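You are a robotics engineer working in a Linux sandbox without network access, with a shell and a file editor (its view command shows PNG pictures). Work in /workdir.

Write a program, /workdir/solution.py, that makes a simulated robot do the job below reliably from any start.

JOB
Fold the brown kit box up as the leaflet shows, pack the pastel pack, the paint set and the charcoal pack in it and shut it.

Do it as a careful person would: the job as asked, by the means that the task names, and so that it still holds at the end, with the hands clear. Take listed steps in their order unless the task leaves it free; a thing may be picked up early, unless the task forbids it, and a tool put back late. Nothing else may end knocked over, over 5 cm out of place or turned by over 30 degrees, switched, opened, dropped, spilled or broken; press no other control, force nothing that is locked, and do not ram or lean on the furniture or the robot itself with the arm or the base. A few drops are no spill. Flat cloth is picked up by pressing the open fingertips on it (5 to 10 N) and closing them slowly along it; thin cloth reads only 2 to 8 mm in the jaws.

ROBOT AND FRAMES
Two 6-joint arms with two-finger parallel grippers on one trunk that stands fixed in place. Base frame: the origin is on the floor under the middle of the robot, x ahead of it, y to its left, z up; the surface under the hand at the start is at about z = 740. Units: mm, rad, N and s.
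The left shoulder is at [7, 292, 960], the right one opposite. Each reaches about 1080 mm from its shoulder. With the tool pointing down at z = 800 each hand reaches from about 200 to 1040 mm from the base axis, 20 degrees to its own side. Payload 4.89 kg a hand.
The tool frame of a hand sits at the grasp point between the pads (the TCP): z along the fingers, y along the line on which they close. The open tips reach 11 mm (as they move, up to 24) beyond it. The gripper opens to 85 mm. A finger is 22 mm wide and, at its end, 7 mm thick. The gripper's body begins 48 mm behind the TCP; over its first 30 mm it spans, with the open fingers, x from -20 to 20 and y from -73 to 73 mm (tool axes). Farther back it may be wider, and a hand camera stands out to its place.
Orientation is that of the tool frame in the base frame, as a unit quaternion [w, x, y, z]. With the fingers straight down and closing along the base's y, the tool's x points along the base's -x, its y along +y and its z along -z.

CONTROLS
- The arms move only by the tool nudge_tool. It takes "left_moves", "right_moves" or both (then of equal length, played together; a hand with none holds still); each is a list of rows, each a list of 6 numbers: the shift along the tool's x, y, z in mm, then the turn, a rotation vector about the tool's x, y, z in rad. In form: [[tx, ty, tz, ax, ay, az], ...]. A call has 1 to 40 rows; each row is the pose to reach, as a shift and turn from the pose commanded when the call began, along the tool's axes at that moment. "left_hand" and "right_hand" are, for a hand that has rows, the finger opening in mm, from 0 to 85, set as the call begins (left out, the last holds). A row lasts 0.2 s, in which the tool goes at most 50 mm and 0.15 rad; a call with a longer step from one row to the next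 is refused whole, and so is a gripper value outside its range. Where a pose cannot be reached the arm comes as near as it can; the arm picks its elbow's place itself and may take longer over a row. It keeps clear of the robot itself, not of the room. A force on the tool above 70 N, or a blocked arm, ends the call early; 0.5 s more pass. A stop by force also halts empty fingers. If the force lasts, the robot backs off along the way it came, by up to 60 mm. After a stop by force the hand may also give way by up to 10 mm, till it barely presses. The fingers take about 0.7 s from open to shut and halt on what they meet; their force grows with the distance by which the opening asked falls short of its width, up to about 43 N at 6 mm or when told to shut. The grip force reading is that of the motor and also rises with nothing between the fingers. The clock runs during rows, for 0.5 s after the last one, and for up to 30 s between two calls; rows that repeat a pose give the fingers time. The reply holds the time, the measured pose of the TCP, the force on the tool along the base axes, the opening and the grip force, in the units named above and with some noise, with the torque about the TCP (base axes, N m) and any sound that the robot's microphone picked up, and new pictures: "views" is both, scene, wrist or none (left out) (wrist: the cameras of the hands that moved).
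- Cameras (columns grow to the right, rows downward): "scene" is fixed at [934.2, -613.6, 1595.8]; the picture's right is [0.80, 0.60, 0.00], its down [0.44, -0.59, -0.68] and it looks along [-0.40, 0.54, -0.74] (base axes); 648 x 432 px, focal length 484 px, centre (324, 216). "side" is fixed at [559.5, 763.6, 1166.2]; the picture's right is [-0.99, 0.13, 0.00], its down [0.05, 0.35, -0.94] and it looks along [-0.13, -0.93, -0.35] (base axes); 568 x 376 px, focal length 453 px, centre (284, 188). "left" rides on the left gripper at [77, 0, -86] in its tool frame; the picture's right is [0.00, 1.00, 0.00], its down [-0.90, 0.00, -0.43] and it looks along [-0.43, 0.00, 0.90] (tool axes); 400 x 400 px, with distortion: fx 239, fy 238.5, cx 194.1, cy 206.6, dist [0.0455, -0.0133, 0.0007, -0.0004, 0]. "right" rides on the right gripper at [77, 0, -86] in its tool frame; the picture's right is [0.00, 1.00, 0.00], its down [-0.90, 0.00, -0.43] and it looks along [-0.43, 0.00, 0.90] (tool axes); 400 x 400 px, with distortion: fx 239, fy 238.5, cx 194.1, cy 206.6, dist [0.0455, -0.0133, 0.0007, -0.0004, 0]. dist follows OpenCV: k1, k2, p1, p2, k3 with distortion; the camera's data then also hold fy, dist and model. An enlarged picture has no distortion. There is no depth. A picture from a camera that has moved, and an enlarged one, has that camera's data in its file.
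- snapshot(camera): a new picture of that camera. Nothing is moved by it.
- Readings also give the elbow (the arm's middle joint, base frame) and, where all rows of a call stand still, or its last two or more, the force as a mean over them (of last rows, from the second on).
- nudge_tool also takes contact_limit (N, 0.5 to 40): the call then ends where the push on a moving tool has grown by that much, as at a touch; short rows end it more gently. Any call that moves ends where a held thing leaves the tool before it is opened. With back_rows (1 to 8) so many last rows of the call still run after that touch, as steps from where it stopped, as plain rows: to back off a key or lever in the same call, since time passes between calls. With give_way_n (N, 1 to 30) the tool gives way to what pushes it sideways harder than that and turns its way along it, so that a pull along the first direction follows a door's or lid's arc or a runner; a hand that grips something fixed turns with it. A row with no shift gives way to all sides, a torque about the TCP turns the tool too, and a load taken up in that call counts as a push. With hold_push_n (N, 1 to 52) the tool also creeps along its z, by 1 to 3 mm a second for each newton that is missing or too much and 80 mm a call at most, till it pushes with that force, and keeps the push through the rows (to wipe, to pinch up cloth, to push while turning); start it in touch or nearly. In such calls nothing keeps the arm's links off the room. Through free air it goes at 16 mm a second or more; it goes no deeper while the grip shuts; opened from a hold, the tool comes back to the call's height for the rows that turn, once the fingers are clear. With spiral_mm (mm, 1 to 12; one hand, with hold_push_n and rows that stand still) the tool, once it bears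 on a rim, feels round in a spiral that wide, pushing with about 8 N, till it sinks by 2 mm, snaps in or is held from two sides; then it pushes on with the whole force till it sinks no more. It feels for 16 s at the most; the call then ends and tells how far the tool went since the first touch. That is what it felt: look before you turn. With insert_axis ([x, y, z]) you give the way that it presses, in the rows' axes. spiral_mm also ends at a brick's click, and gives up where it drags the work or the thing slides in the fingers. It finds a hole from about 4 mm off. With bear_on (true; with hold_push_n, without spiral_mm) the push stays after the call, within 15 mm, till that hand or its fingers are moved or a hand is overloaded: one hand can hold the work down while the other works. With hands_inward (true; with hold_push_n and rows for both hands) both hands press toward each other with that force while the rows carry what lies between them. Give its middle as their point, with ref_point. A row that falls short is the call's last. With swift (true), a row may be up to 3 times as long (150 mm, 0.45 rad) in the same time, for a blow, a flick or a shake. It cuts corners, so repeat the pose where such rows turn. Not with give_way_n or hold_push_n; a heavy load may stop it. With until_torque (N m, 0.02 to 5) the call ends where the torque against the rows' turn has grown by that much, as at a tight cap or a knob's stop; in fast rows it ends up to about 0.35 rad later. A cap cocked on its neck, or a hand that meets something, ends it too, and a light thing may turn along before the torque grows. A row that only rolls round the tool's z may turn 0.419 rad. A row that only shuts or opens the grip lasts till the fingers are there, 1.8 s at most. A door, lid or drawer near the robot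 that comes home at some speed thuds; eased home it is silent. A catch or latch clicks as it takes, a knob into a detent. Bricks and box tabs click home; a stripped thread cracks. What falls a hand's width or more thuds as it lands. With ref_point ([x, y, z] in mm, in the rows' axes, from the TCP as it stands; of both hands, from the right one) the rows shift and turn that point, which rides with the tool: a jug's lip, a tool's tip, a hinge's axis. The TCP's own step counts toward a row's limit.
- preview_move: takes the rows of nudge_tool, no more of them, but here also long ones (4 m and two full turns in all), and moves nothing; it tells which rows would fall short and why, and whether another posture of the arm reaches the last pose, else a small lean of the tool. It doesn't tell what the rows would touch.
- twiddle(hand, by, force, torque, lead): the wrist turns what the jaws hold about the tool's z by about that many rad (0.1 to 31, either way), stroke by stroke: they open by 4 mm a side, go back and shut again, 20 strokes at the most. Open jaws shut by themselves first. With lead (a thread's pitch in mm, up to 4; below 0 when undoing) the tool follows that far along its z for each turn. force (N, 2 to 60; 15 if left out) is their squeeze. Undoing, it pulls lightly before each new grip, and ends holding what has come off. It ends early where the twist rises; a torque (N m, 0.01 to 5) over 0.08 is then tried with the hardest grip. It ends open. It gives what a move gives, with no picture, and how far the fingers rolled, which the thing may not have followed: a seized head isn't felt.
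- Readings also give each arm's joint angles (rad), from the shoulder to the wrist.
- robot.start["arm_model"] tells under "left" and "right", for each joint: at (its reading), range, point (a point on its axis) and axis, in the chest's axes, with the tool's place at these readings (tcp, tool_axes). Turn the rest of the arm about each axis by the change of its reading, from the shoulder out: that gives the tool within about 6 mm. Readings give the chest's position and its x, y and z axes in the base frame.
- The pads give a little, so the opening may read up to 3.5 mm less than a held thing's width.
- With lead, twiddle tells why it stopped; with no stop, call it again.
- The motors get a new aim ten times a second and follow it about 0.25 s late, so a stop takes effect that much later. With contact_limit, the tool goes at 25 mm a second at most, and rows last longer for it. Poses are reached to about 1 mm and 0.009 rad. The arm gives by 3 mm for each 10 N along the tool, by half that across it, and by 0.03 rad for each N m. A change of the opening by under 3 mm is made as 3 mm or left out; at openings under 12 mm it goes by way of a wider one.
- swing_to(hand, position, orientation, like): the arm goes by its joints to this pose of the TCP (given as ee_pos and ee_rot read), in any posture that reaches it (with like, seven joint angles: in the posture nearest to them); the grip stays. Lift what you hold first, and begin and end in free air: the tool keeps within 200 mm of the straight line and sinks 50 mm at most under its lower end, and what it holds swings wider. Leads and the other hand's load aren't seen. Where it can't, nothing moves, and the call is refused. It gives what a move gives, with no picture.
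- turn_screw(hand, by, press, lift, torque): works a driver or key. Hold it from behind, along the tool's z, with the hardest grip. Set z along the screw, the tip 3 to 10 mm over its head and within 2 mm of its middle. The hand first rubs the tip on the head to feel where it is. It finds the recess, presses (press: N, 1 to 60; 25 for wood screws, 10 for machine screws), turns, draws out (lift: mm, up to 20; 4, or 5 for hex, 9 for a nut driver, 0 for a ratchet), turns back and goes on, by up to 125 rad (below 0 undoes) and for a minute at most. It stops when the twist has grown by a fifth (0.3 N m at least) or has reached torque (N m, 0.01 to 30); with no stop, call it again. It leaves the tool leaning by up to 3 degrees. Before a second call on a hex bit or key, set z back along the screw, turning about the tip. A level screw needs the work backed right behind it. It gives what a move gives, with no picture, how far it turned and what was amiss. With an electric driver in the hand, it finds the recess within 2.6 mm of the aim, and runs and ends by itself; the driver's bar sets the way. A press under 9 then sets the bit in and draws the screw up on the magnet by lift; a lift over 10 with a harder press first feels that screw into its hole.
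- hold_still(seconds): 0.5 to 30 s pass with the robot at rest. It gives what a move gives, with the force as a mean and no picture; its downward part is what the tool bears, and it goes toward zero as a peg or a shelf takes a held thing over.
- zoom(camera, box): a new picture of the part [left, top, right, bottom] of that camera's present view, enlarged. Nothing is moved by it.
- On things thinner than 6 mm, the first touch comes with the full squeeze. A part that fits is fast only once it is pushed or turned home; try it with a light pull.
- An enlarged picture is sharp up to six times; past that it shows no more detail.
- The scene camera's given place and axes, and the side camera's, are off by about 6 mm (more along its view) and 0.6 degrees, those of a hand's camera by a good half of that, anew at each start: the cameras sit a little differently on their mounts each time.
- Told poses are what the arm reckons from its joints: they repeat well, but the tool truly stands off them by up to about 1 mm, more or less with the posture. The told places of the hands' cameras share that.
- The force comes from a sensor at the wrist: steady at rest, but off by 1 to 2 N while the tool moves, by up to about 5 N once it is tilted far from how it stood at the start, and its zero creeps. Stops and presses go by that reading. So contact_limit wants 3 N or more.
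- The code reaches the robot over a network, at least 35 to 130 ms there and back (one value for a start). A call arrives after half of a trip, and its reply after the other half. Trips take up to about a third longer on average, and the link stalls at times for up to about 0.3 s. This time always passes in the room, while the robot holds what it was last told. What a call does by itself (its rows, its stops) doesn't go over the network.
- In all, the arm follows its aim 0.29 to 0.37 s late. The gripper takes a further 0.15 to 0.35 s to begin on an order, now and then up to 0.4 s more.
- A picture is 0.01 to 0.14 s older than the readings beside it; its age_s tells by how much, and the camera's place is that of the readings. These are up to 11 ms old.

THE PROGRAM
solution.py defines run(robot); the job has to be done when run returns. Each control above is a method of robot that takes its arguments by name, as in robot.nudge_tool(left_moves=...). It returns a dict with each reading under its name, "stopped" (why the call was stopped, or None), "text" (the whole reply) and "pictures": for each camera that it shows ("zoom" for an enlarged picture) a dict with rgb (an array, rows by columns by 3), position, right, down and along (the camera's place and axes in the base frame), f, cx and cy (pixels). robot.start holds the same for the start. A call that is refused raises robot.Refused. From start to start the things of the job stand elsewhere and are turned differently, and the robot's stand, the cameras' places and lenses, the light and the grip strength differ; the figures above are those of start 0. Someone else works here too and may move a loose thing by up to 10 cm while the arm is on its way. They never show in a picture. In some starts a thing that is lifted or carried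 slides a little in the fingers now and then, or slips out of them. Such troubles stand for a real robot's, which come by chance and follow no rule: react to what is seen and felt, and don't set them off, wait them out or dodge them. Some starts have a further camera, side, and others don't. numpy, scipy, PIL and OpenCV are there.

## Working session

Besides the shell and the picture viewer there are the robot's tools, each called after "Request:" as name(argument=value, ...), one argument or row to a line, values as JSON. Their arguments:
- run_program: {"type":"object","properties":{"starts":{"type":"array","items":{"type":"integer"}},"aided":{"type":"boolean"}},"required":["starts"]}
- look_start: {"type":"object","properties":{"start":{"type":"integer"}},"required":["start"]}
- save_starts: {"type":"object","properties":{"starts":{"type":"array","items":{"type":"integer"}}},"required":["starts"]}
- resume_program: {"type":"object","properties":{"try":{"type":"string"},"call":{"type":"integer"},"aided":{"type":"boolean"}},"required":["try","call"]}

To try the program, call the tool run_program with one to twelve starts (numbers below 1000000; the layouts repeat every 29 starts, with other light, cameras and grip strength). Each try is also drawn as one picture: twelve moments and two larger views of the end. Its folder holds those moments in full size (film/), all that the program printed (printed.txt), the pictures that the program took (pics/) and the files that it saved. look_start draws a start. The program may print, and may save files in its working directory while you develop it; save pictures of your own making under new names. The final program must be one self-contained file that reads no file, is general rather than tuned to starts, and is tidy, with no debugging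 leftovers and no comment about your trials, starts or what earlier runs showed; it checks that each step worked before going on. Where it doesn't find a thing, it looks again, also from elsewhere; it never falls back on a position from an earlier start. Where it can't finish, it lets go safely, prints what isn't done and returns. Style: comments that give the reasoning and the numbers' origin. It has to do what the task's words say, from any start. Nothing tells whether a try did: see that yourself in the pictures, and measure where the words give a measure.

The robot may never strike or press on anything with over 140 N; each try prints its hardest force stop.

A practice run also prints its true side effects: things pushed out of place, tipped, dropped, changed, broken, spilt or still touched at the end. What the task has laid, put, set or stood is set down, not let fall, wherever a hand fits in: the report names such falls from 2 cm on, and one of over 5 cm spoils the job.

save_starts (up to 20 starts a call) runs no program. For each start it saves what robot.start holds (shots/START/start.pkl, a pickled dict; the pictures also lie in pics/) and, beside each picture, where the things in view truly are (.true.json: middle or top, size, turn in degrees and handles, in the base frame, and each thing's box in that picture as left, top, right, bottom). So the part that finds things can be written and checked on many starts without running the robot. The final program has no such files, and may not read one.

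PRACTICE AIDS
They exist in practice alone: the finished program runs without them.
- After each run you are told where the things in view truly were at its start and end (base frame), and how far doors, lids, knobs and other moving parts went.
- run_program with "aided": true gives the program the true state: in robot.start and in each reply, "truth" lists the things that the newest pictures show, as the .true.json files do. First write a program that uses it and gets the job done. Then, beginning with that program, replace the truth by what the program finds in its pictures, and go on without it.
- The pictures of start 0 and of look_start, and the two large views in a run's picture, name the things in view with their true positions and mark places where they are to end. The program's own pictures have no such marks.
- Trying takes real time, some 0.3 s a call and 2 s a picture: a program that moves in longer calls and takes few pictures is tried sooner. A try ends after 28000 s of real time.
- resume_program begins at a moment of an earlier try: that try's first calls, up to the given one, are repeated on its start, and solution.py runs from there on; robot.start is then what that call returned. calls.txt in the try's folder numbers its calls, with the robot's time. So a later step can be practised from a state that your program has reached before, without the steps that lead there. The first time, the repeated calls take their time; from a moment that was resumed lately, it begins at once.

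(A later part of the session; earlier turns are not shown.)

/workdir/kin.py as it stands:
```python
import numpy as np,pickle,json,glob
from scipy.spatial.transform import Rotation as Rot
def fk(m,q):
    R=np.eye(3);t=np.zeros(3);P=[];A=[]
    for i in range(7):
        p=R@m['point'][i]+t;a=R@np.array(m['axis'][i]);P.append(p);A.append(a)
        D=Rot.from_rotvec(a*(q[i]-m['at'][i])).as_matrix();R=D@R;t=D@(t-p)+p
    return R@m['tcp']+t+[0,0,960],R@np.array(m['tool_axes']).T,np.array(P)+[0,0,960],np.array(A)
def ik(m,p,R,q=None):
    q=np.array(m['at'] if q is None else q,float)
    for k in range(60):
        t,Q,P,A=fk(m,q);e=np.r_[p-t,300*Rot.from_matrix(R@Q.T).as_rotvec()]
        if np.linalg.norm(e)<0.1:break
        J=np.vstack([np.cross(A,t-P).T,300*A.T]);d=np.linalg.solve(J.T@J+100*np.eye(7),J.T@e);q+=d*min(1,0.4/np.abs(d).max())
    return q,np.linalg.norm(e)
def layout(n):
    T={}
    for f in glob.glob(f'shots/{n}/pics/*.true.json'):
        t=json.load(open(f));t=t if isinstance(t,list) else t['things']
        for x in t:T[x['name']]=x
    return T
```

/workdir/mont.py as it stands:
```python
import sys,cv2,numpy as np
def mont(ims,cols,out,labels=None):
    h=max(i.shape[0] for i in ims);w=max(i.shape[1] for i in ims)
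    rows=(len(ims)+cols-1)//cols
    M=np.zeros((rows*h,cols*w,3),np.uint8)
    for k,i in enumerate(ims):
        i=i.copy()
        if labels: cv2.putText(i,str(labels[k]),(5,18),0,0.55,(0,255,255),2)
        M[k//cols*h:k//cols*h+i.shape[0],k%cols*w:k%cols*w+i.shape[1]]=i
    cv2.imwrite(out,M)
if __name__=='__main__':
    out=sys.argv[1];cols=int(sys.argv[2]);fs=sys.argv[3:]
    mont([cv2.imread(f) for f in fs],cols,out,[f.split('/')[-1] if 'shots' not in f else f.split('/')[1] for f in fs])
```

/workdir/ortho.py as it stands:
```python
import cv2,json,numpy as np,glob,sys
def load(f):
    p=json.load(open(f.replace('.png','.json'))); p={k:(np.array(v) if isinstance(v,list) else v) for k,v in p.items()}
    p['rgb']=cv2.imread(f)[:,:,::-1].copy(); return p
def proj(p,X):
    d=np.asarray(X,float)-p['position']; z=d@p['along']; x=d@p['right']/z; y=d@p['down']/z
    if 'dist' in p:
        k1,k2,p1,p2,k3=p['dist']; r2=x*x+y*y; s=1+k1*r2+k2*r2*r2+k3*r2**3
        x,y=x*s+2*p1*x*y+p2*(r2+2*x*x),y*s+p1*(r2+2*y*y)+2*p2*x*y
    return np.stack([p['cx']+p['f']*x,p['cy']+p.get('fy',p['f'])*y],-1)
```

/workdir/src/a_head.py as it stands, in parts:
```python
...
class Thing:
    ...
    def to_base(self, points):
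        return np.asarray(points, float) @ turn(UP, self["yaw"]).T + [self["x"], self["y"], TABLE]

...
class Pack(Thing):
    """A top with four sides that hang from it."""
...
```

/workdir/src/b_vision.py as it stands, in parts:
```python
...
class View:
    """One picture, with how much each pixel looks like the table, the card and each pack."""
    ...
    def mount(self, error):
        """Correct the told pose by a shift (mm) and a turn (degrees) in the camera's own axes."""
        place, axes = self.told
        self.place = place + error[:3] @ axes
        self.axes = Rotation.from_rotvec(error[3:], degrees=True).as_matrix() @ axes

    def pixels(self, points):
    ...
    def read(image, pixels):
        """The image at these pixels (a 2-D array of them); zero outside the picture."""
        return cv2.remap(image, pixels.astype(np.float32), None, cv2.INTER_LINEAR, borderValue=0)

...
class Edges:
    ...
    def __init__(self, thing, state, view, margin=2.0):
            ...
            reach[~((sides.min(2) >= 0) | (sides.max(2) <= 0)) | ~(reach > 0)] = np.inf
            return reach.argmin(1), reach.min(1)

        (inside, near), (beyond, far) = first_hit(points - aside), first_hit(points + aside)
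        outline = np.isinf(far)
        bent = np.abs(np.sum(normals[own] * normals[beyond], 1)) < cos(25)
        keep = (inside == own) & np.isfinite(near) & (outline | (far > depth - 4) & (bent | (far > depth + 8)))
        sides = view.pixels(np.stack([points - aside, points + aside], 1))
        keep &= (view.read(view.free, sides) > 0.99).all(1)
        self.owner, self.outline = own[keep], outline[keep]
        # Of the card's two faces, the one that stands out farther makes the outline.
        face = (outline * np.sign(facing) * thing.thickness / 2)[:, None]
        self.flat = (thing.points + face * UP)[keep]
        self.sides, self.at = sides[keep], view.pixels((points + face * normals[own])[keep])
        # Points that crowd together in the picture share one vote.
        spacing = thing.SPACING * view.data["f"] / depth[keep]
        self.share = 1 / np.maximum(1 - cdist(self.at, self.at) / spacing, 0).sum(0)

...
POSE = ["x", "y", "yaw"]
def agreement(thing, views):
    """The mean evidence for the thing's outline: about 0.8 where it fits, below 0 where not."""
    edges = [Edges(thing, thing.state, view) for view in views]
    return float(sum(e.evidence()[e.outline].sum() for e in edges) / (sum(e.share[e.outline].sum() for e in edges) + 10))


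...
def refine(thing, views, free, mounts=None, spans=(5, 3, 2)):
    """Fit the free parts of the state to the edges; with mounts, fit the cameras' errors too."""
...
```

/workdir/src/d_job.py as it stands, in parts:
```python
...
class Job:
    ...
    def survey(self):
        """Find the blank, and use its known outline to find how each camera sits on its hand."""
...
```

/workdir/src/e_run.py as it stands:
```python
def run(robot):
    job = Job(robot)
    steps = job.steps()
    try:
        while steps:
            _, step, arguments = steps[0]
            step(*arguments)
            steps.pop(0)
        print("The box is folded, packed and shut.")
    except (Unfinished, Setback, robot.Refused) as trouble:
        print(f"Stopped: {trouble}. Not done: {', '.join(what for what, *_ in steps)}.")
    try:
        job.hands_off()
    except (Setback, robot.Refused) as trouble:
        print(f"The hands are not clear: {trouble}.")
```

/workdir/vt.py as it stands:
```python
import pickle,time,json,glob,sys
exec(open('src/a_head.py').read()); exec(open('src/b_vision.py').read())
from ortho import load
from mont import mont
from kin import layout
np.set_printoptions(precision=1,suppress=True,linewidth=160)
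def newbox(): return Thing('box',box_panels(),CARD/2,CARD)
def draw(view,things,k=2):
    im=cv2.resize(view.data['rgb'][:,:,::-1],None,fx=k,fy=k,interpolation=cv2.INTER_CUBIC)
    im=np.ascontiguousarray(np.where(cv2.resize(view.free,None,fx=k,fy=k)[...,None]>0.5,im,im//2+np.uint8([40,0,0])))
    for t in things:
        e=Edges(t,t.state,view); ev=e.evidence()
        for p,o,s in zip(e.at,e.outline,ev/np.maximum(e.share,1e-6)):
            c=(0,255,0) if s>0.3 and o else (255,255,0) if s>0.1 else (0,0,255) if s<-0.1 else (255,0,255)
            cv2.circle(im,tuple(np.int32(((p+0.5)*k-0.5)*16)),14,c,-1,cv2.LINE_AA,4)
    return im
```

View /workdir/v/a.png

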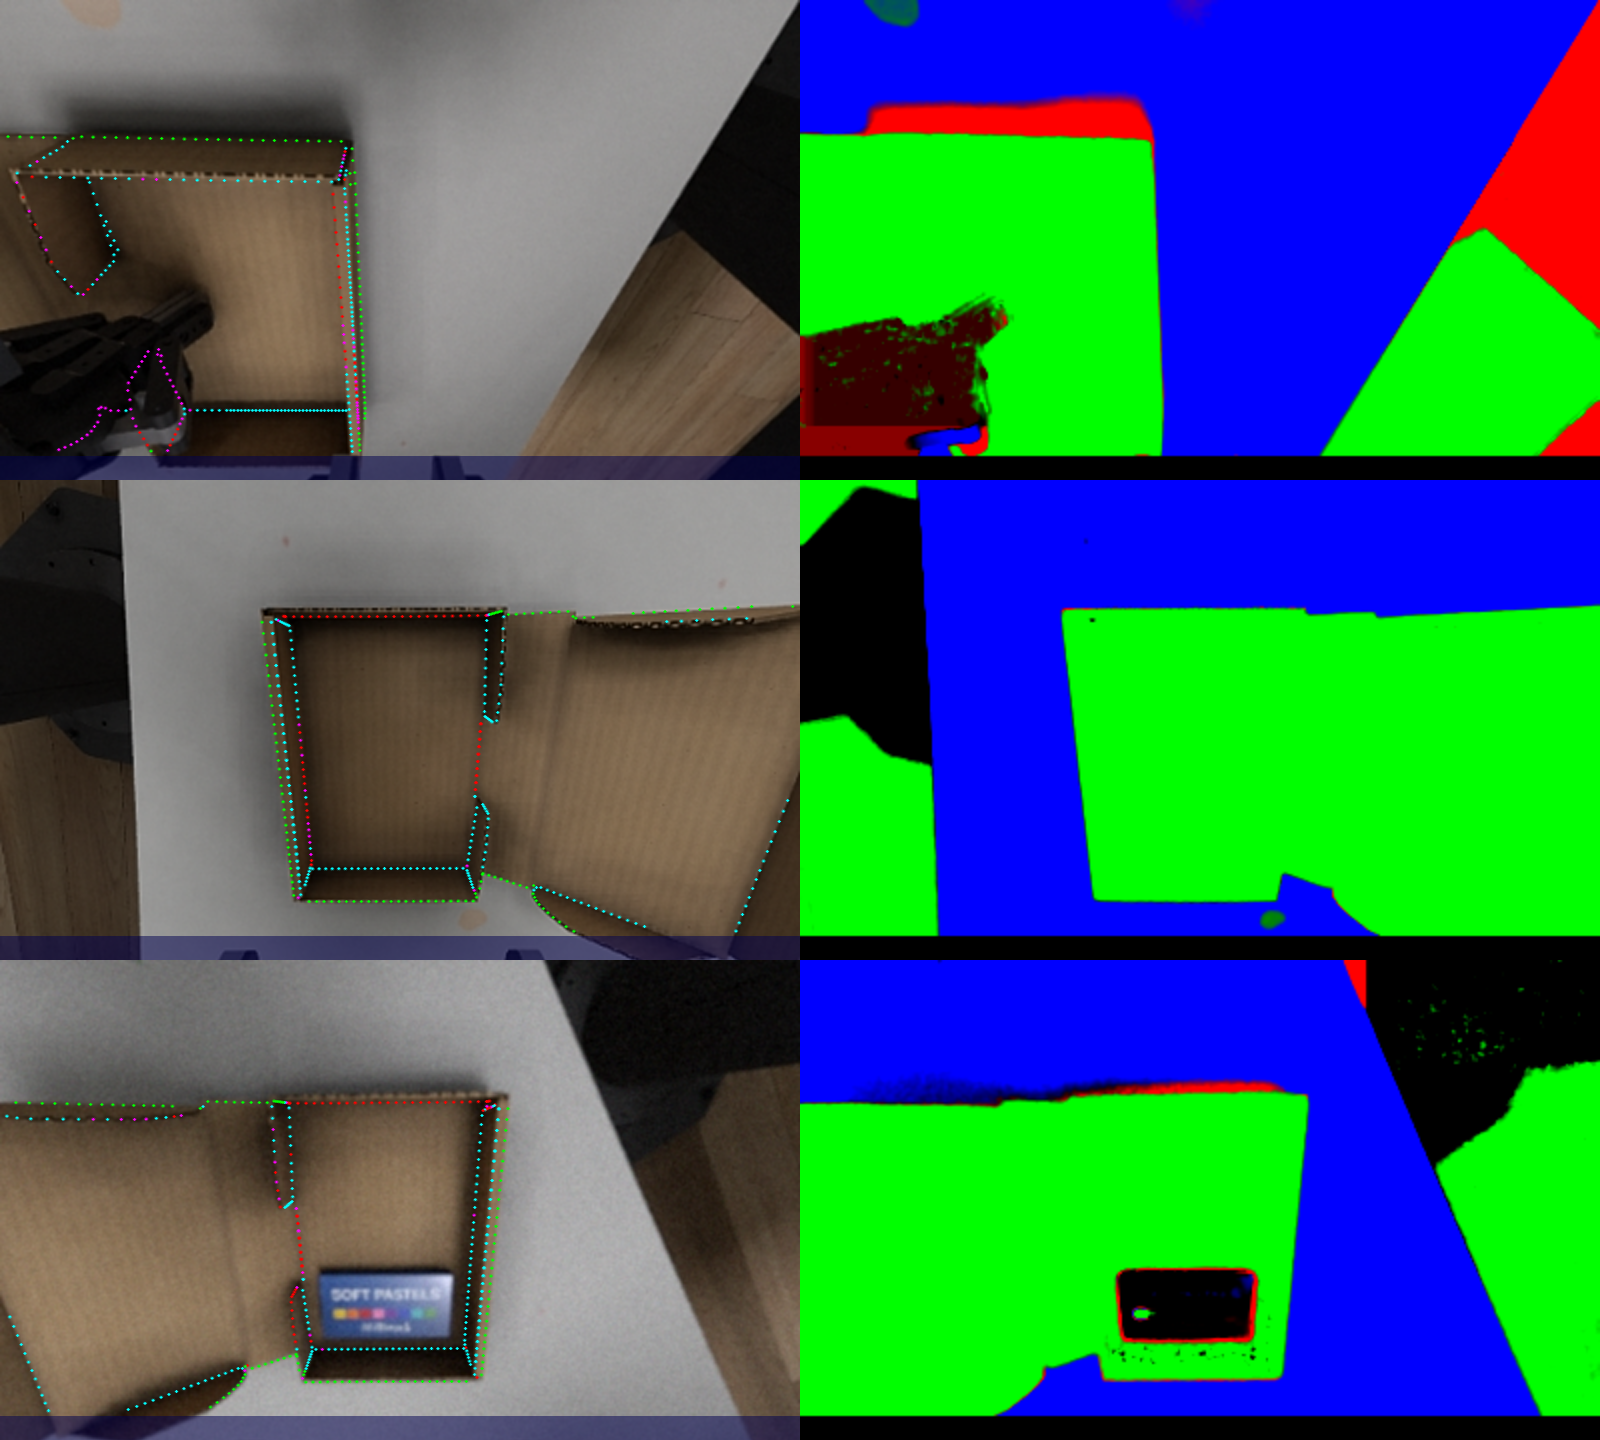

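```bash
cd /workdir && export OMP_NUM_THREADS=1; python3 - <<'E'
s=open('src/b_vision.py').read()
s=s.replace('''        keep &= (view.read(view.free, sides) > 0.99).all(1)
''','''        keep &= (view.read(view.free, sides) > 0.99).all(1)
        # A panel seen edge-on has no area in this model, yet its thickness hides what lies beside it.
        edge_on = np.abs(np.sum((points - view.place) * normals[own], 1)) < 0.05 * depth
        keep &= cdist(sides[:, 1], view.pixels(points[edge_on])).min(1, initial=np.inf) > 3
''') if 'edge_on' not in s else s
open('src/b_vision.py','w').write(s)
E
cat > pk.py <<'E'
# pictures of a run between two call numbers
from vt import *
import re
def pics(run,lo,hi):
    d=glob.glob(f'runs/{run}*')[0]; S=pickle.load(open(d+'/survey.pkl','rb')); W={c:w for c,_,w in S['views']}
    snaps=[int(l.split()[0]) for l in open(d+'/calls.txt') if 'snapshot' in l]
    fs=sorted(glob.glob(d+'/pics/*.png'),key=lambda f:int(f.split('/')[-1].split('_')[0])); fs=[f for f in fs if not f.split('/')[-1].startswith('000')]
    fs=fs[len(fs)-len(snaps):]; out=[]
    for n,f in zip(snaps,fs):
        c=f.split('_')[-1][:-4]
        if lo<=n<=hi and c in W: v=View(c,load(f),W[c]); v.mount(S['mounts'][c]); out.append((n,v))
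    return out
def lastlook(run,n):
    fs=sorted(glob.glob(f'runs/{run}*/look_*.pkl')); return pickle.load(open([f for f in fs if int(f[-8:-4])<=n][-1],'rb'))
def newpacks(): return [Pack("pastel pack", 95, 48, 18), Pack("paint set", 80, 52, 17), Pack("charcoal pack", 100, 32, 16)]
if __name__=='__main__':
    ims=[];lab=[]
    for a in sys.argv[1:]:
        run,lo,hi,k=a.split(':'); p=newpacks()[int(k)]; t=lastlook(run,int(lo))['T'][p.name]
        for n,v in pics(run,int(lo),int(hi)):
            p.state.update(x=t['centre'][0],y=t['centre'][1],yaw=t['yaw']); refine(p,[v],POSE,spans=(8,4,2)); ag=agreement(p,[v])
            c=np.clip(v.pixels(p.to_base((0,0,10))),80,320).astype(int)*2; sl=np.s_[c[1]-120:c[1]+120,c[0]-160:c[0]+160]
            ims+=[draw(v,[p])[sl],cv2.resize(np.uint8(255*np.dstack([v.table,v.likeness['box'],v.likeness[p.name]])),None,fx=2,fy=2)[sl]]; lab+=[f'{n} {ag:.2f}',f"{p['x']-t['centre'][0]:.1f} {p['y']-t['centre'][1]:.1f}"]
    mont(ims,4,'v/a.png',lab)
E
python3 pk.py 043_start0:516:537:2 043_start12:525:546:2
```

```text
(no output)
```

View /workdir/v/a.png

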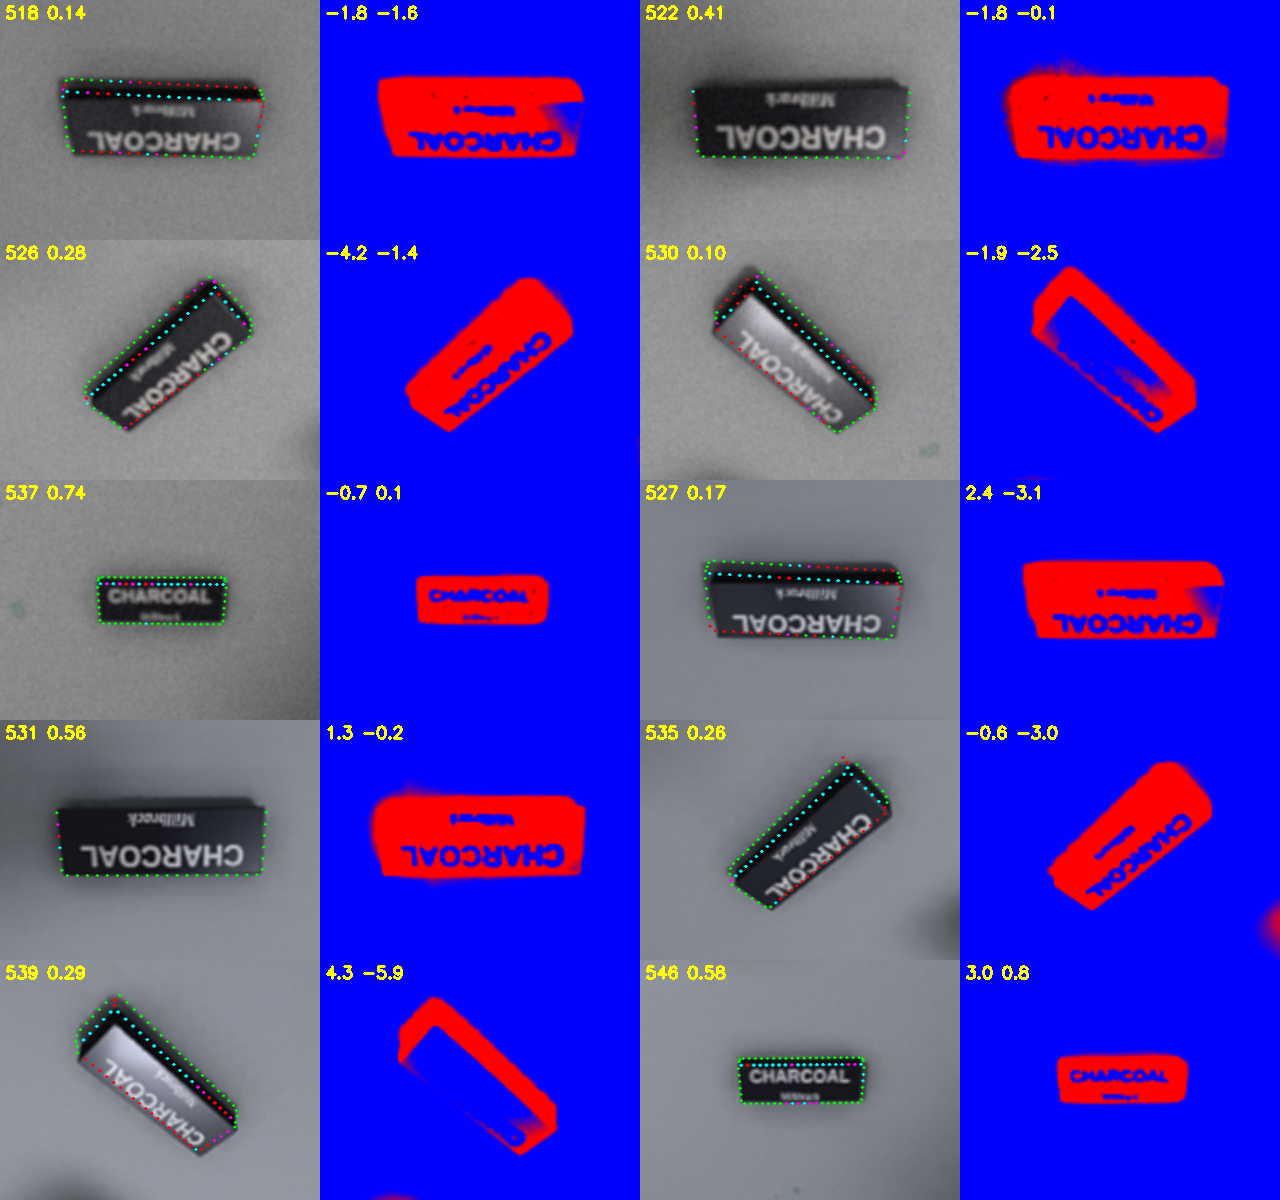

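```bash
cd /workdir && ls && wc -l src/*.py && cat mk.py
```

```text
arms.py
c1.py
c2.py
guard.pkl
kin.py
lg.sh
lib0.py
lib1.py
lib2.py
lib3.py
lib4.py
lk.py
mk.py
mk.sh
mock.py
mont.py
ortho.py
pics
pk.py
pre.py
reach.py
runs
shots
solution.py
src
start0
t.py
t1.py
t2.py
t3.py
t4.py
t5.py
t6.py
t7.py
t8.py
v
vt.py
x1.py
zs.sh
  181 src/a_head.py
  246 src/b_vision.py
  138 src/c_arm.py
  815 src/d_job.py
   15 src/e_run.py
  115 src/z_dev.py
 1510 total
# python3 mk.py final | dev [last] | res RUN STEP [last]
import sys,glob,base64,pickle
a=sys.argv[1:]
s=''.join(open(f'src/{n}.py').read() for n in('a_head','b_vision','c_arm','d_job'))
if a[0]=='final': s+=open('src/e_run.py').read()
else:
    res='';last=99
    if a[0]=='res':
        d=glob.glob(f'runs/{a[1]}*')[0]; raw=open(f'{d}/ck_{a[2]}.pkl','rb').read(); res=base64.b64encode(raw).decode(); print(d,'call',pickle.loads(raw)['n'])
        if len(a)>3: last=int(a[3])
    elif len(a)>1: last=int(a[1])
    import os; s+=f'FINE={bool(os.environ.get("FINE"))}\nRESUME={res!r}\nLAST={last}\n'+open('src/z_dev.py').read()
import os
if os.environ.get('X'): s+=open(os.environ['X']).read()
open('solution.py','w').write(s); compile(s,'solution.py','exec')
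```

```bash
cd /workdir && cat src/a_head.py src/b_vision.py
```

```text
"""Fold the brown kit box, pack the three packs in it and shut it.

The box is a model of hinged panels, fitted to the hand cameras' pictures after every step.
A panel is folded by one closed fingertip that follows its arc while the other hand holds the
card down. Card springs back, so each crease is taken well past its goal, then measured, and
corrected if need be.

Lengths are mm, angles degrees, forces N. The box frame has its origin on the table under the
middle of the box's floor, u toward the lid, v to the left of that, z up.
"""
import copy

import cv2
import numpy as np
from scipy.optimize import least_squares
from scipy.spatial.distance import cdist
from scipy.spatial.transform import Rotation

TABLE = 740.0
UP = np.array([0.0, 0.0, 1.0])
HANDS = ("left", "right")
SIGN = {"left": 1, "right": -1}
OTHER = {"left": "right", "right": "left"}


class Setback(Exception):
    """A move did not go as planned: lift the hands, look again and try anew."""


class Unfinished(Exception):
    """The job cannot be taken any further."""


def sin(a):
    return np.sin(np.radians(a))


def cos(a):
    return np.cos(np.radians(a))


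def heading(a):
    """The level unit vector at angle a from the first axis."""
    return np.array([cos(a), sin(a), 0.0])


def rising(a):
    """The unit vector that rises at angle a from the first axis."""
    return np.array([cos(a), 0.0, sin(a)])


def turn(axis, a):
    """The rotation matrix about a unit axis."""
    x, y, z = axis
    k = np.array([[0, -z, y], [z, 0, -x], [-y, x, 0]])
    return np.eye(3) + sin(a) * k + (1 - cos(a)) * k @ k


def wrap(a, period=360.0):
    return (a + period / 2) % period - period / 2


def unit(vectors):
    return vectors / np.maximum(np.linalg.norm(vectors, axis=-1, keepdims=True), 1e-9)


def ramp(x, zero, one):
    return np.clip((x - zero) / (one - zero), 0, 1)


# ------------------------------------------------------------------------------ the things

# The kit's die cut, measured on a rectified picture of the flat blank.
CARD = 1.6                                  # thickness; the creases lie at half of it
SIDE_V, SIDE_LEN = 86.0, 53.3               # a side's crease, and its height
EAR_U = 62.4                                # the ears' creases on the sides
FRONT_U, BACK_U, WALL = -64.7, 64.6, 53.0   # front and back wall: creases and height
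TOP_U, INNER_U, INNER_END = -117.7, -122.4, -174.5
LID_U, LID_LEN = BACK_U + WALL, 122.0
FLAP_U, FLAP_LEN = LID_U + LID_LEN, 46.0
WING_V, WING_LEN = 82.6, 45.9
RIM = WALL + CARD                           # top of the folded walls


def mirrored(half):
    return half + [(u, -v) for u, v in reversed(half)]


def box_panels():
    """name: (parent, a point of its crease, the heading in which it leaves it, outline)."""
    panels = {
        "floor": (None, None, None, mirrored([(FRONT_U, SIDE_V), (BACK_U, SIDE_V)])),
        "front": ("floor", (FRONT_U, 0), 180, mirrored([(TOP_U, SIDE_V), (FRONT_U, SIDE_V)])),
        "top": ("front", (TOP_U, 0), 180, mirrored([(INNER_U, 84), (TOP_U, 84)])),
        # The outline takes in a third of the 2 mm tabs, their share of that edge.
        "inner": ("top", (INNER_U, 0), 180, mirrored([(INNER_END - 0.7, 81), (INNER_U, 84)])),
        "back": ("floor", (BACK_U, 0), 0, mirrored([(BACK_U, SIDE_V), (LID_U, SIDE_V)])),
        "lid": ("back", (LID_U, 0), 0, mirrored([(LID_U, WING_V), (FLAP_U, WING_V)])),
        "flap": ("lid", (FLAP_U, 0), 0, mirrored([(FLAP_U, 78.5), (FLAP_U + FLAP_LEN, 66.5)])),
    }
    rim, wing = SIDE_V + SIDE_LEN, WING_V + WING_LEN
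    for hand, s in SIGN.items():
        def on_side(outline):
            return [(u, s * v) for u, v in outline]
        panels[f"{hand} side"] = ("floor", (0, s * SIDE_V), 90 * s, on_side(
            [(-EAR_U, SIDE_V), (-EAR_U, rim), (EAR_U, rim), (EAR_U, SIDE_V)]))
        for end, e, tip in (("front", -1, -122.5), ("back", 1, 120.5)):
            panels[f"{hand} {end} ear"] = (f"{hand} side", (e * EAR_U, 0), 90 - 90 * e, on_side(
                [(e * EAR_U, 87.5), (e * EAR_U, 137.7), (tip - 20 * e, 137.7), (tip, 128), (tip, 87.5)]))
        panels[f"{hand} wing"] = ("lid", (0, s * WING_V), 90 * s, on_side(
            [(123, WING_V), (126.5, 95), (139, 109), (155, 120), (172.5, wing), (217, wing), (235, WING_V)]))
    return panels


class Thing:
    """Flat convex panels on hinges. state holds x, y, yaw and the angle of each hinge."""

    SPACING = 5.0       # between the points by which its edges are traced

    def __init__(self, name, panels, level, thickness):
        self.name, self.panels, self.level, self.thickness = name, panels, level, thickness
        self.state = dict.fromkeys(["x", "y", "yaw"] + list(panels)[1:], 0.0)
        most = max(len(p[3]) for p in panels.values())
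        corners, samples = [], []
        for i, (*_, outline) in enumerate(panels.values()):
            ring = np.array([(u, v, 0.0) for u, v in outline])
            corners.append(ring[np.minimum(np.arange(most), len(ring) - 1)])
            for a, b in zip(ring, np.roll(ring, -1, 0)):
                length = np.linalg.norm(b - a)
                along = (b - a) / length
                out = np.cross(along, UP)
                out *= np.sign(out @ (a - ring.mean(0)))
                n = int(length / self.SPACING)
                samples += [np.r_[i, a + (b - a) * (k + 0.5) / n, along, out] for k in range(n)]
        samples = np.array(samples)
        self.corners = np.array(corners)
        self.owner = samples[:, 0].astype(int)
        self.points, self.along, self.out = np.split(samples[:, 1:], 3, axis=1)

    def __getitem__(self, key):
        return self.state[key]

    def frames(self, state):
        """Rotation and shift from the flat layout to the base frame, for each panel."""
        found = {}
        for name, (parent, crease, leaves, _) in self.panels.items():
            if parent is None:
                found[name] = turn(UP, state["yaw"]), np.array([state["x"], state["y"], TABLE + self.level])
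            else:
                rot, shift = found[parent]
                bent, pivot = rot @ turn(heading(leaves - 90), state[name]), np.array([*crease, 0.0])
                found[name] = bent, shift + rot @ pivot - bent @ pivot
        return tuple(map(np.array, zip(*found.values())))

    def outlines(self, state=None):
        rot, shift = self.frames(state or self.state)
        return np.einsum("fij,fkj->fki", rot, self.corners) + shift[:, None]

    def to_base(self, points):
        return np.asarray(points, float) @ turn(UP, self["yaw"]).T + [self["x"], self["y"], TABLE]

    def to_own(self, points):
        return (np.asarray(points, float) - [self["x"], self["y"], TABLE]) @ turn(UP, self["yaw"])


class Pack(Thing):
    """A top with four sides that hang from it."""

    def __init__(self, name, length, width, height):
        a, b, h = length / 2, width / 2, height
        panels = {"top": (None, None, None, mirrored([(-a, b), (a, b)]))}
        for s in (1, -1):
            panels[f"end {s}"] = ("top", (s * a, 0), 90 - 90 * s, mirrored([(s * a, b), (s * (a + h), b)]))
            panels[f"side {s}"] = ("top", (0, s * b), 90 * s,
                                   [(-a, s * b), (-a, s * (b + h)), (a, s * (b + h)), (a, s * b)])
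        # It lies on the table or on the card: half way between the two is within 1 mm of either.
        super().__init__(name, panels, height + CARD / 2, 0.0)
        self.state.update(dict.fromkeys(list(panels)[1:], -90.0))
        self.length, self.width, self.height = length, width, height


# ---------------------------------------------------------------------------------- vision

class View:
    """One picture, with how much each pixel looks like the table, the card and each pack."""

    def __init__(self, camera, data, white=None):
        """white: the table's colour in this camera; left out, this picture has to show mostly table."""
        self.camera, self.data = camera, data
        self.told = np.array(data["position"], float), np.array([data[k] for k in ("right", "down", "along")], float)
        self.mount(np.zeros(6))
        rgb = cv2.GaussianBlur(data["rgb"].astype(np.float32), (0, 0), 0.7) + 4
        self.free = np.ones(rgb.shape[:2], np.float32)
        if camera in HANDS:
            self.free[228:] = 0     # the hand's own fingertips begin at row 237
        # Every camera has its own colour cast, so colours count relative to the grey table's.
        self.white = self.table_colour(rgb) if white is None else white
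        self.rgb = rgb / self.white
        r, g, b = np.moveaxis(np.log(self.rgb), 2, 0)
        self.light = (r + g + b) / 3
        red, yellow = r - g, g - b
        # Card has about 0.17 of red and 0.26 of yellow. In shade, lit by other card, it is
        # browner still, and so is the table beside it.
        brown = red + yellow
        card = ramp(brown - 0.12 * ramp(self.light, -0.4, -1.4), 0.12, 0.32) * ramp(red - yellow, 0.25, 0.10)
        # Both effects mark off panels that face different ways.
        self.shade = 1.5 * np.clip(brown, 0, 1) - 0.6 * self.light
        grey = ramp(np.hypot(red, yellow), 0.16, 0.08)
        # Dark means darker than a light ground close by, which a broad shadow or the floor is not.
        size = int(60 * data["f"] / max(self.place[2] - TABLE - 90, 100))
        around = cv2.morphologyEx(self.light, cv2.MORPH_CLOSE, np.ones((size, size)))
        dark = (ramp(self.light - np.minimum(around, 0.1), -0.25, -0.55) * ramp(around, -0.8, -0.5)
                * ramp(np.hypot(red, yellow), 0.30, 0.18) * (1 - card))
        self.table = grey * (1 - dark) * ramp(self.light, -0.85, -0.55) * self.free
        r, g, b = np.moveaxis(self.rgb, 2, 0)
        # For each thing: a likeness from 0 to 1, and a tone that mixes linearly across its edges.
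        self.likeness, self.tone = {}, {}
        for name, likeness, tone in (("box", card, r - b),
                                     ("pastel pack", ramp(-red - yellow, 0.15, 0.45), b - r),
                                     ("paint set", ramp(red - yellow, 0.15, 0.40) * (red > 0.15), r - g),
                                     ("charcoal pack", dark, -g)):
            self.likeness[name], self.tone[name] = (likeness * self.free).astype(np.float32), tone

    def mount(self, error):
        """Correct the told pose by a shift (mm) and a turn (degrees) in the camera's own axes."""
        place, axes = self.told
        self.place = place + error[:3] @ axes
        self.axes = Rotation.from_rotvec(error[3:], degrees=True).as_matrix() @ axes

    def pixels(self, points):
        d = self.data
        x, y, z = np.moveaxis((points - self.place) @ self.axes.T, -1, 0)
        z = np.maximum(z, 1.0)
        x, y = np.clip(x / z, -1.6, 1.6), np.clip(y / z, -1.6, 1.6)
        k1, k2, p1, p2, k3 = d.get("dist", np.zeros(5))
        r2 = x * x + y * y
        gain = 1 + r2 * (k1 + r2 * (k2 + r2 * k3))
        x, y = (x * gain + 2 * p1 * x * y + p2 * (r2 + 2 * x * x),
                y * gain + 2 * p2 * x * y + p1 * (r2 + 2 * y * y))
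        return np.stack([d["cx"] + d["f"] * x, d["cy"] + d.get("fy", d["f"]) * y], -1)

    @staticmethod
    def read(image, pixels):
        """The image at these pixels (a 2-D array of them); zero outside the picture."""
        return cv2.remap(image, pixels.astype(np.float32), None, cv2.INTER_LINEAR, borderValue=0)

    def table_colour(self, rgb):
        """The commonest of the greyer, lighter colours over the part of the table in reach."""
        grid = np.stack(np.meshgrid(np.arange(240, 760, 6.0), np.arange(-480, 400, 6.0), TABLE), -1)[:, :, 0]
        pixels = self.pixels(grid)
        colours = self.read(rgb, pixels)[self.read(self.free, pixels) > 0.99]
        if len(colours) < 200:
            colours = rgb.reshape(-1, 3)
        colours = colours[colours.sum(1) > 0.55 * np.percentile(colours.sum(1), 85)]
        warmth = np.log(colours[:, 0] / colours[:, 2])
        return np.median(colours[np.abs(warmth - np.percentile(warmth, 15)) < 0.08], axis=0)


class Edges:
    """The edge points of a thing that one view should show, and what lies just beyond them."""

    def __init__(self, thing, state, view, margin=2.0):
        """margin: pixels from an edge at which its two sides are read; 2 is just clear of the blur."""
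        self.thing, self.view = thing, view
        rot, shift = thing.frames(state)
        own = thing.owner
        points, along, out = (np.einsum("nij,nj->ni", rot[own], a) for a in (thing.points, thing.along, thing.out))
        points += shift[own]
        across = unit(np.cross(along, points - view.place))
        across *= np.sign(np.sum(across * out, 1))[:, None]
        normals = rot[:, :, 2]
        facing = np.sum(across * normals[own], 1)
        depth = np.linalg.norm(points - view.place, axis=1)
        aside = across * (depth * margin / view.data["f"] + np.abs(facing) * thing.thickness / 2)[:, None]

        corners = np.einsum("fij,fkj->fki", rot, thing.corners) + shift[:, None] - view.place
        walls = np.cross(corners, np.roll(corners, -1, 1))

        def first_hit(targets):
            rays = unit(targets - view.place)
            sides = np.einsum("fkj,nj->nfk", walls, rays, optimize=True)
            with np.errstate(divide="ignore", invalid="ignore"):
                reach = np.sum(corners[:, 0] * normals, 1) / (rays @ normals.T)
            reach[~((sides.min(2) >= 0) | (sides.max(2) <= 0)) | ~(reach > 0)] = np.inf
            return reach.argmin(1), reach.min(1)

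        (inside, near), (beyond, far) = first_hit(points - aside), first_hit(points + aside)
        outline = np.isinf(far)
        bent = np.abs(np.sum(normals[own] * normals[beyond], 1)) < cos(25)
        keep = (inside == own) & np.isfinite(near) & (outline | (far > depth - 4) & (bent | (far > depth + 8)))
        sides = view.pixels(np.stack([points - aside, points + aside], 1))
        keep &= (view.read(view.free, sides) > 0.99).all(1)
        # A panel seen edge-on has no area in this model, yet its thickness hides what lies beside it.
        edge_on = np.abs(np.sum((points - view.place) * normals[own], 1)) < 0.05 * depth
        keep &= cdist(sides[:, 1], view.pixels(points[edge_on])).min(1, initial=np.inf) > 3
        self.owner, self.outline = own[keep], outline[keep]
        # Of the card's two faces, the one that stands out farther makes the outline.
        face = (outline * np.sign(facing) * thing.thickness / 2)[:, None]
        self.flat = (thing.points + face * UP)[keep]
        self.sides, self.at = sides[keep], view.pixels((points + face * normals[own])[keep])
        # Points that crowd together in the picture share one vote.
        spacing = thing.SPACING * view.data["f"] / depth[keep]
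        self.share = 1 / np.maximum(1 - cdist(self.at, self.at) / spacing, 0).sum(0)

    def evidence(self):
        """For each point, from -1 to 1, whether the picture has this edge there."""
        if not len(self.owner):
            return np.zeros(0)
        view = self.view
        mine, table, shade = (view.read(image, self.sides).T for image in
                              (view.likeness[self.thing.name], view.table, view.shade))
        # Something that is neither table nor the thing may hide it, and counts for nothing.
        against_table = mine[0] * (1 - mine[1]) - 0.5 * (table[0] + mine[1])
        step = ramp(np.abs(shade[0] - shade[1]), 0.04, 0.3)
        within = 0.7 * (step - 0.3) * mine[0] * mine[1] - 0.5 * (table[0] + table[1])
        return self.share * np.where(self.outline, against_table, within)

    def locate(self, span):
        """Search span pixels to either side of each point for its edge, to a fraction of a pixel."""
        view, name = self.view, self.thing.name
        self.weight = np.zeros(len(self.owner))
        self.found = self.at
        self.normal = unit(self.sides[:, 1] - self.sides[:, 0])
        if not len(self.owner):
            return self
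        steps = np.arange(-span - 2, span + 2.1, 0.5)
        line = self.found[:, None] + steps[:, None] * self.normal[:, None]
        tone, shade, mine, free = (view.read(image, line) for image in
                                   (view.tone[name], view.shade, view.likeness[name], view.free))
        slope = np.where(self.outline[:, None], tone[:, 2:-6] - tone[:, 6:-2], np.abs(shade[:, 2:-6] - shade[:, 6:-2]))
        fits = mine[:, :-8] * np.where(self.outline[:, None], 1 - mine[:, 8:], mine[:, 8:]) * (free[:, 8:] > 0.99)
        k = np.clip((slope * (fits > 0.4)).argmax(1), 1, slope.shape[1] - 2)
        rows = np.arange(len(k))
        before, peak, after = (slope[rows, k + i] for i in (-1, 0, 1))
        offset = steps[k + 4] + 0.25 * np.clip((after - before) / np.maximum(2 * peak - before - after, 1e-6), -2, 2)
        self.found = self.found + offset[:, None] * self.normal
        good = (fits[rows, k] > 0.4) & (peak >= np.maximum(before, after)) & (self.outline | (peak > 0.08))
        # An edge within the outline is doubled by the card's cut face, so it is trusted less.
        self.weight = good * np.where(self.outline, 1.0, 0.5) * np.sqrt(self.share)
        return self

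    def misfit(self, frames):
        rot, shift = frames
        points = np.einsum("nij,nj->ni", rot[self.owner], self.flat) + shift[self.owner]
        return self.weight * np.sum((self.view.pixels(points) - self.found) * self.normal, 1)


POSE = ["x", "y", "yaw"]


def agreement(thing, views):
    """The mean evidence for the thing's outline: about 0.8 where it fits, below 0 where not."""
    edges = [Edges(thing, thing.state, view) for view in views]
    return float(sum(e.evidence()[e.outline].sum() for e in edges) / (sum(e.share[e.outline].sum() for e in edges) + 10))


def scan(thing, views, guesses, margin=2.0):
    """Adopt the one of these sets of hinge angles for which the pictures hold the most evidence."""
    def score(guess):
        return sum(Edges(thing, {**thing.state, **guess}, view, margin).evidence().sum() for view in views)
    thing.state.update(max(guesses, key=score))


def refine(thing, views, free, mounts=None, spans=(5, 3, 2)):
    """Fit the free parts of the state to the edges; with mounts, fit the cameras' errors too."""
    cameras = sorted({view.camera for view in views}) if mounts is not None else []
    # The cameras' errors are told to be about 3.5 mm and 0.35 degrees; the rest is loosely held.
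    spread = np.r_[[5.0] * len(free), np.tile([3.0] * 3 + [0.35] * 3, len(cameras))]
    values = np.concatenate([[thing[k] for k in free]] + [mounts[c] for c in cameras])
    prior = np.r_[values[:len(free)], np.zeros(6 * len(cameras))]

    def assume(values):
        thing.state.update(zip(free, map(float, values)))
        for camera, error in zip(cameras, values[len(free):].reshape(-1, 6)):
            mounts[camera] = error.copy()
            for view in views:
                if view.camera == camera:
                    view.mount(error)

    def misfits(values):
        assume(values)
        frames = thing.frames(thing.state)
        return np.concatenate([e.misfit(frames) for e in edges] + [(values - prior) / spread])

    for span in spans:
        edges = [Edges(thing, thing.state, view).locate(span) for view in views]
        values = least_squares(misfits, values, loss="soft_l1", f_scale=0.4, x_scale=spread, max_nfev=12).x
        assume(values)


def search(thing, views, middle, reach, yaws, count=1):
    """The count poses, within reach of middle, in which the thing's silhouette fits the pictures best.

    Each picture is laid on the level of the thing's first panel and the silhouette is slid
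    over it: the thing's colour should fill it, and be missing from a rim around it.
    """
    cell = 4.0 if thing.name == "box" else 3.0
    level = TABLE + thing.level
    size = np.linalg.norm(thing.to_own(thing.outlines())[..., :2], axis=-1).max()
    half, moves = int(1.25 * size / cell) + 8, int(reach / cell)
    axis = np.arange(-half - moves, half + moves + 1) * cell
    grid = np.stack(np.meshgrid(middle[0] + axis, middle[1] + axis, level), -1)[:, :, 0]
    maps = []
    for view in views:
        pixels = view.pixels(grid)
        mine = cv2.morphologyEx(view.read(view.likeness[thing.name], pixels), cv2.MORPH_CLOSE, np.ones((5, 5)))
        maps.append(mine - 0.5 * (1 - mine) * view.read(view.free, pixels))
    scores = np.zeros((len(yaws), 2 * moves + 1, 2 * moves + 1), np.float32)
    for score, yaw in zip(scores, yaws):
        outlines = thing.outlines({**thing.state, "x": middle[0], "y": middle[1], "yaw": yaw})
        for view, seen in zip(views, maps):
            rays = outlines - view.place
            shadow = view.place + rays * (level - view.place[2]) / np.minimum(rays[..., 2:], -1.0)
            shape = np.zeros((2 * half + 1,) * 2, np.uint8)
            for outline in shadow:
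                cv2.fillConvexPoly(shape, np.int32(16 * ((outline[:, :2] - middle) / cell + half)), 1, shift=4)
            rim = cv2.dilate(shape, np.ones((11, 11))) - cv2.dilate(shape, np.ones((3, 3)))
            template = shape / max(shape.sum(), 1) - 0.7 * rim / max(rim.sum(), 1)
            score += cv2.matchTemplate(seen, template.astype(np.float32), cv2.TM_CCORR)
    poses = []
    for _ in range(count):
        k, row, col = np.unravel_index(scores.argmax(), scores.shape)
        poses.append(dict(x=middle[0] + (col - moves) * cell, y=middle[1] + (row - moves) * cell, yaw=yaws[k]))
        scores[:, max(row - 12, 0):row + 13, max(col - 12, 0):col + 13] = -np.inf
    return poses
```

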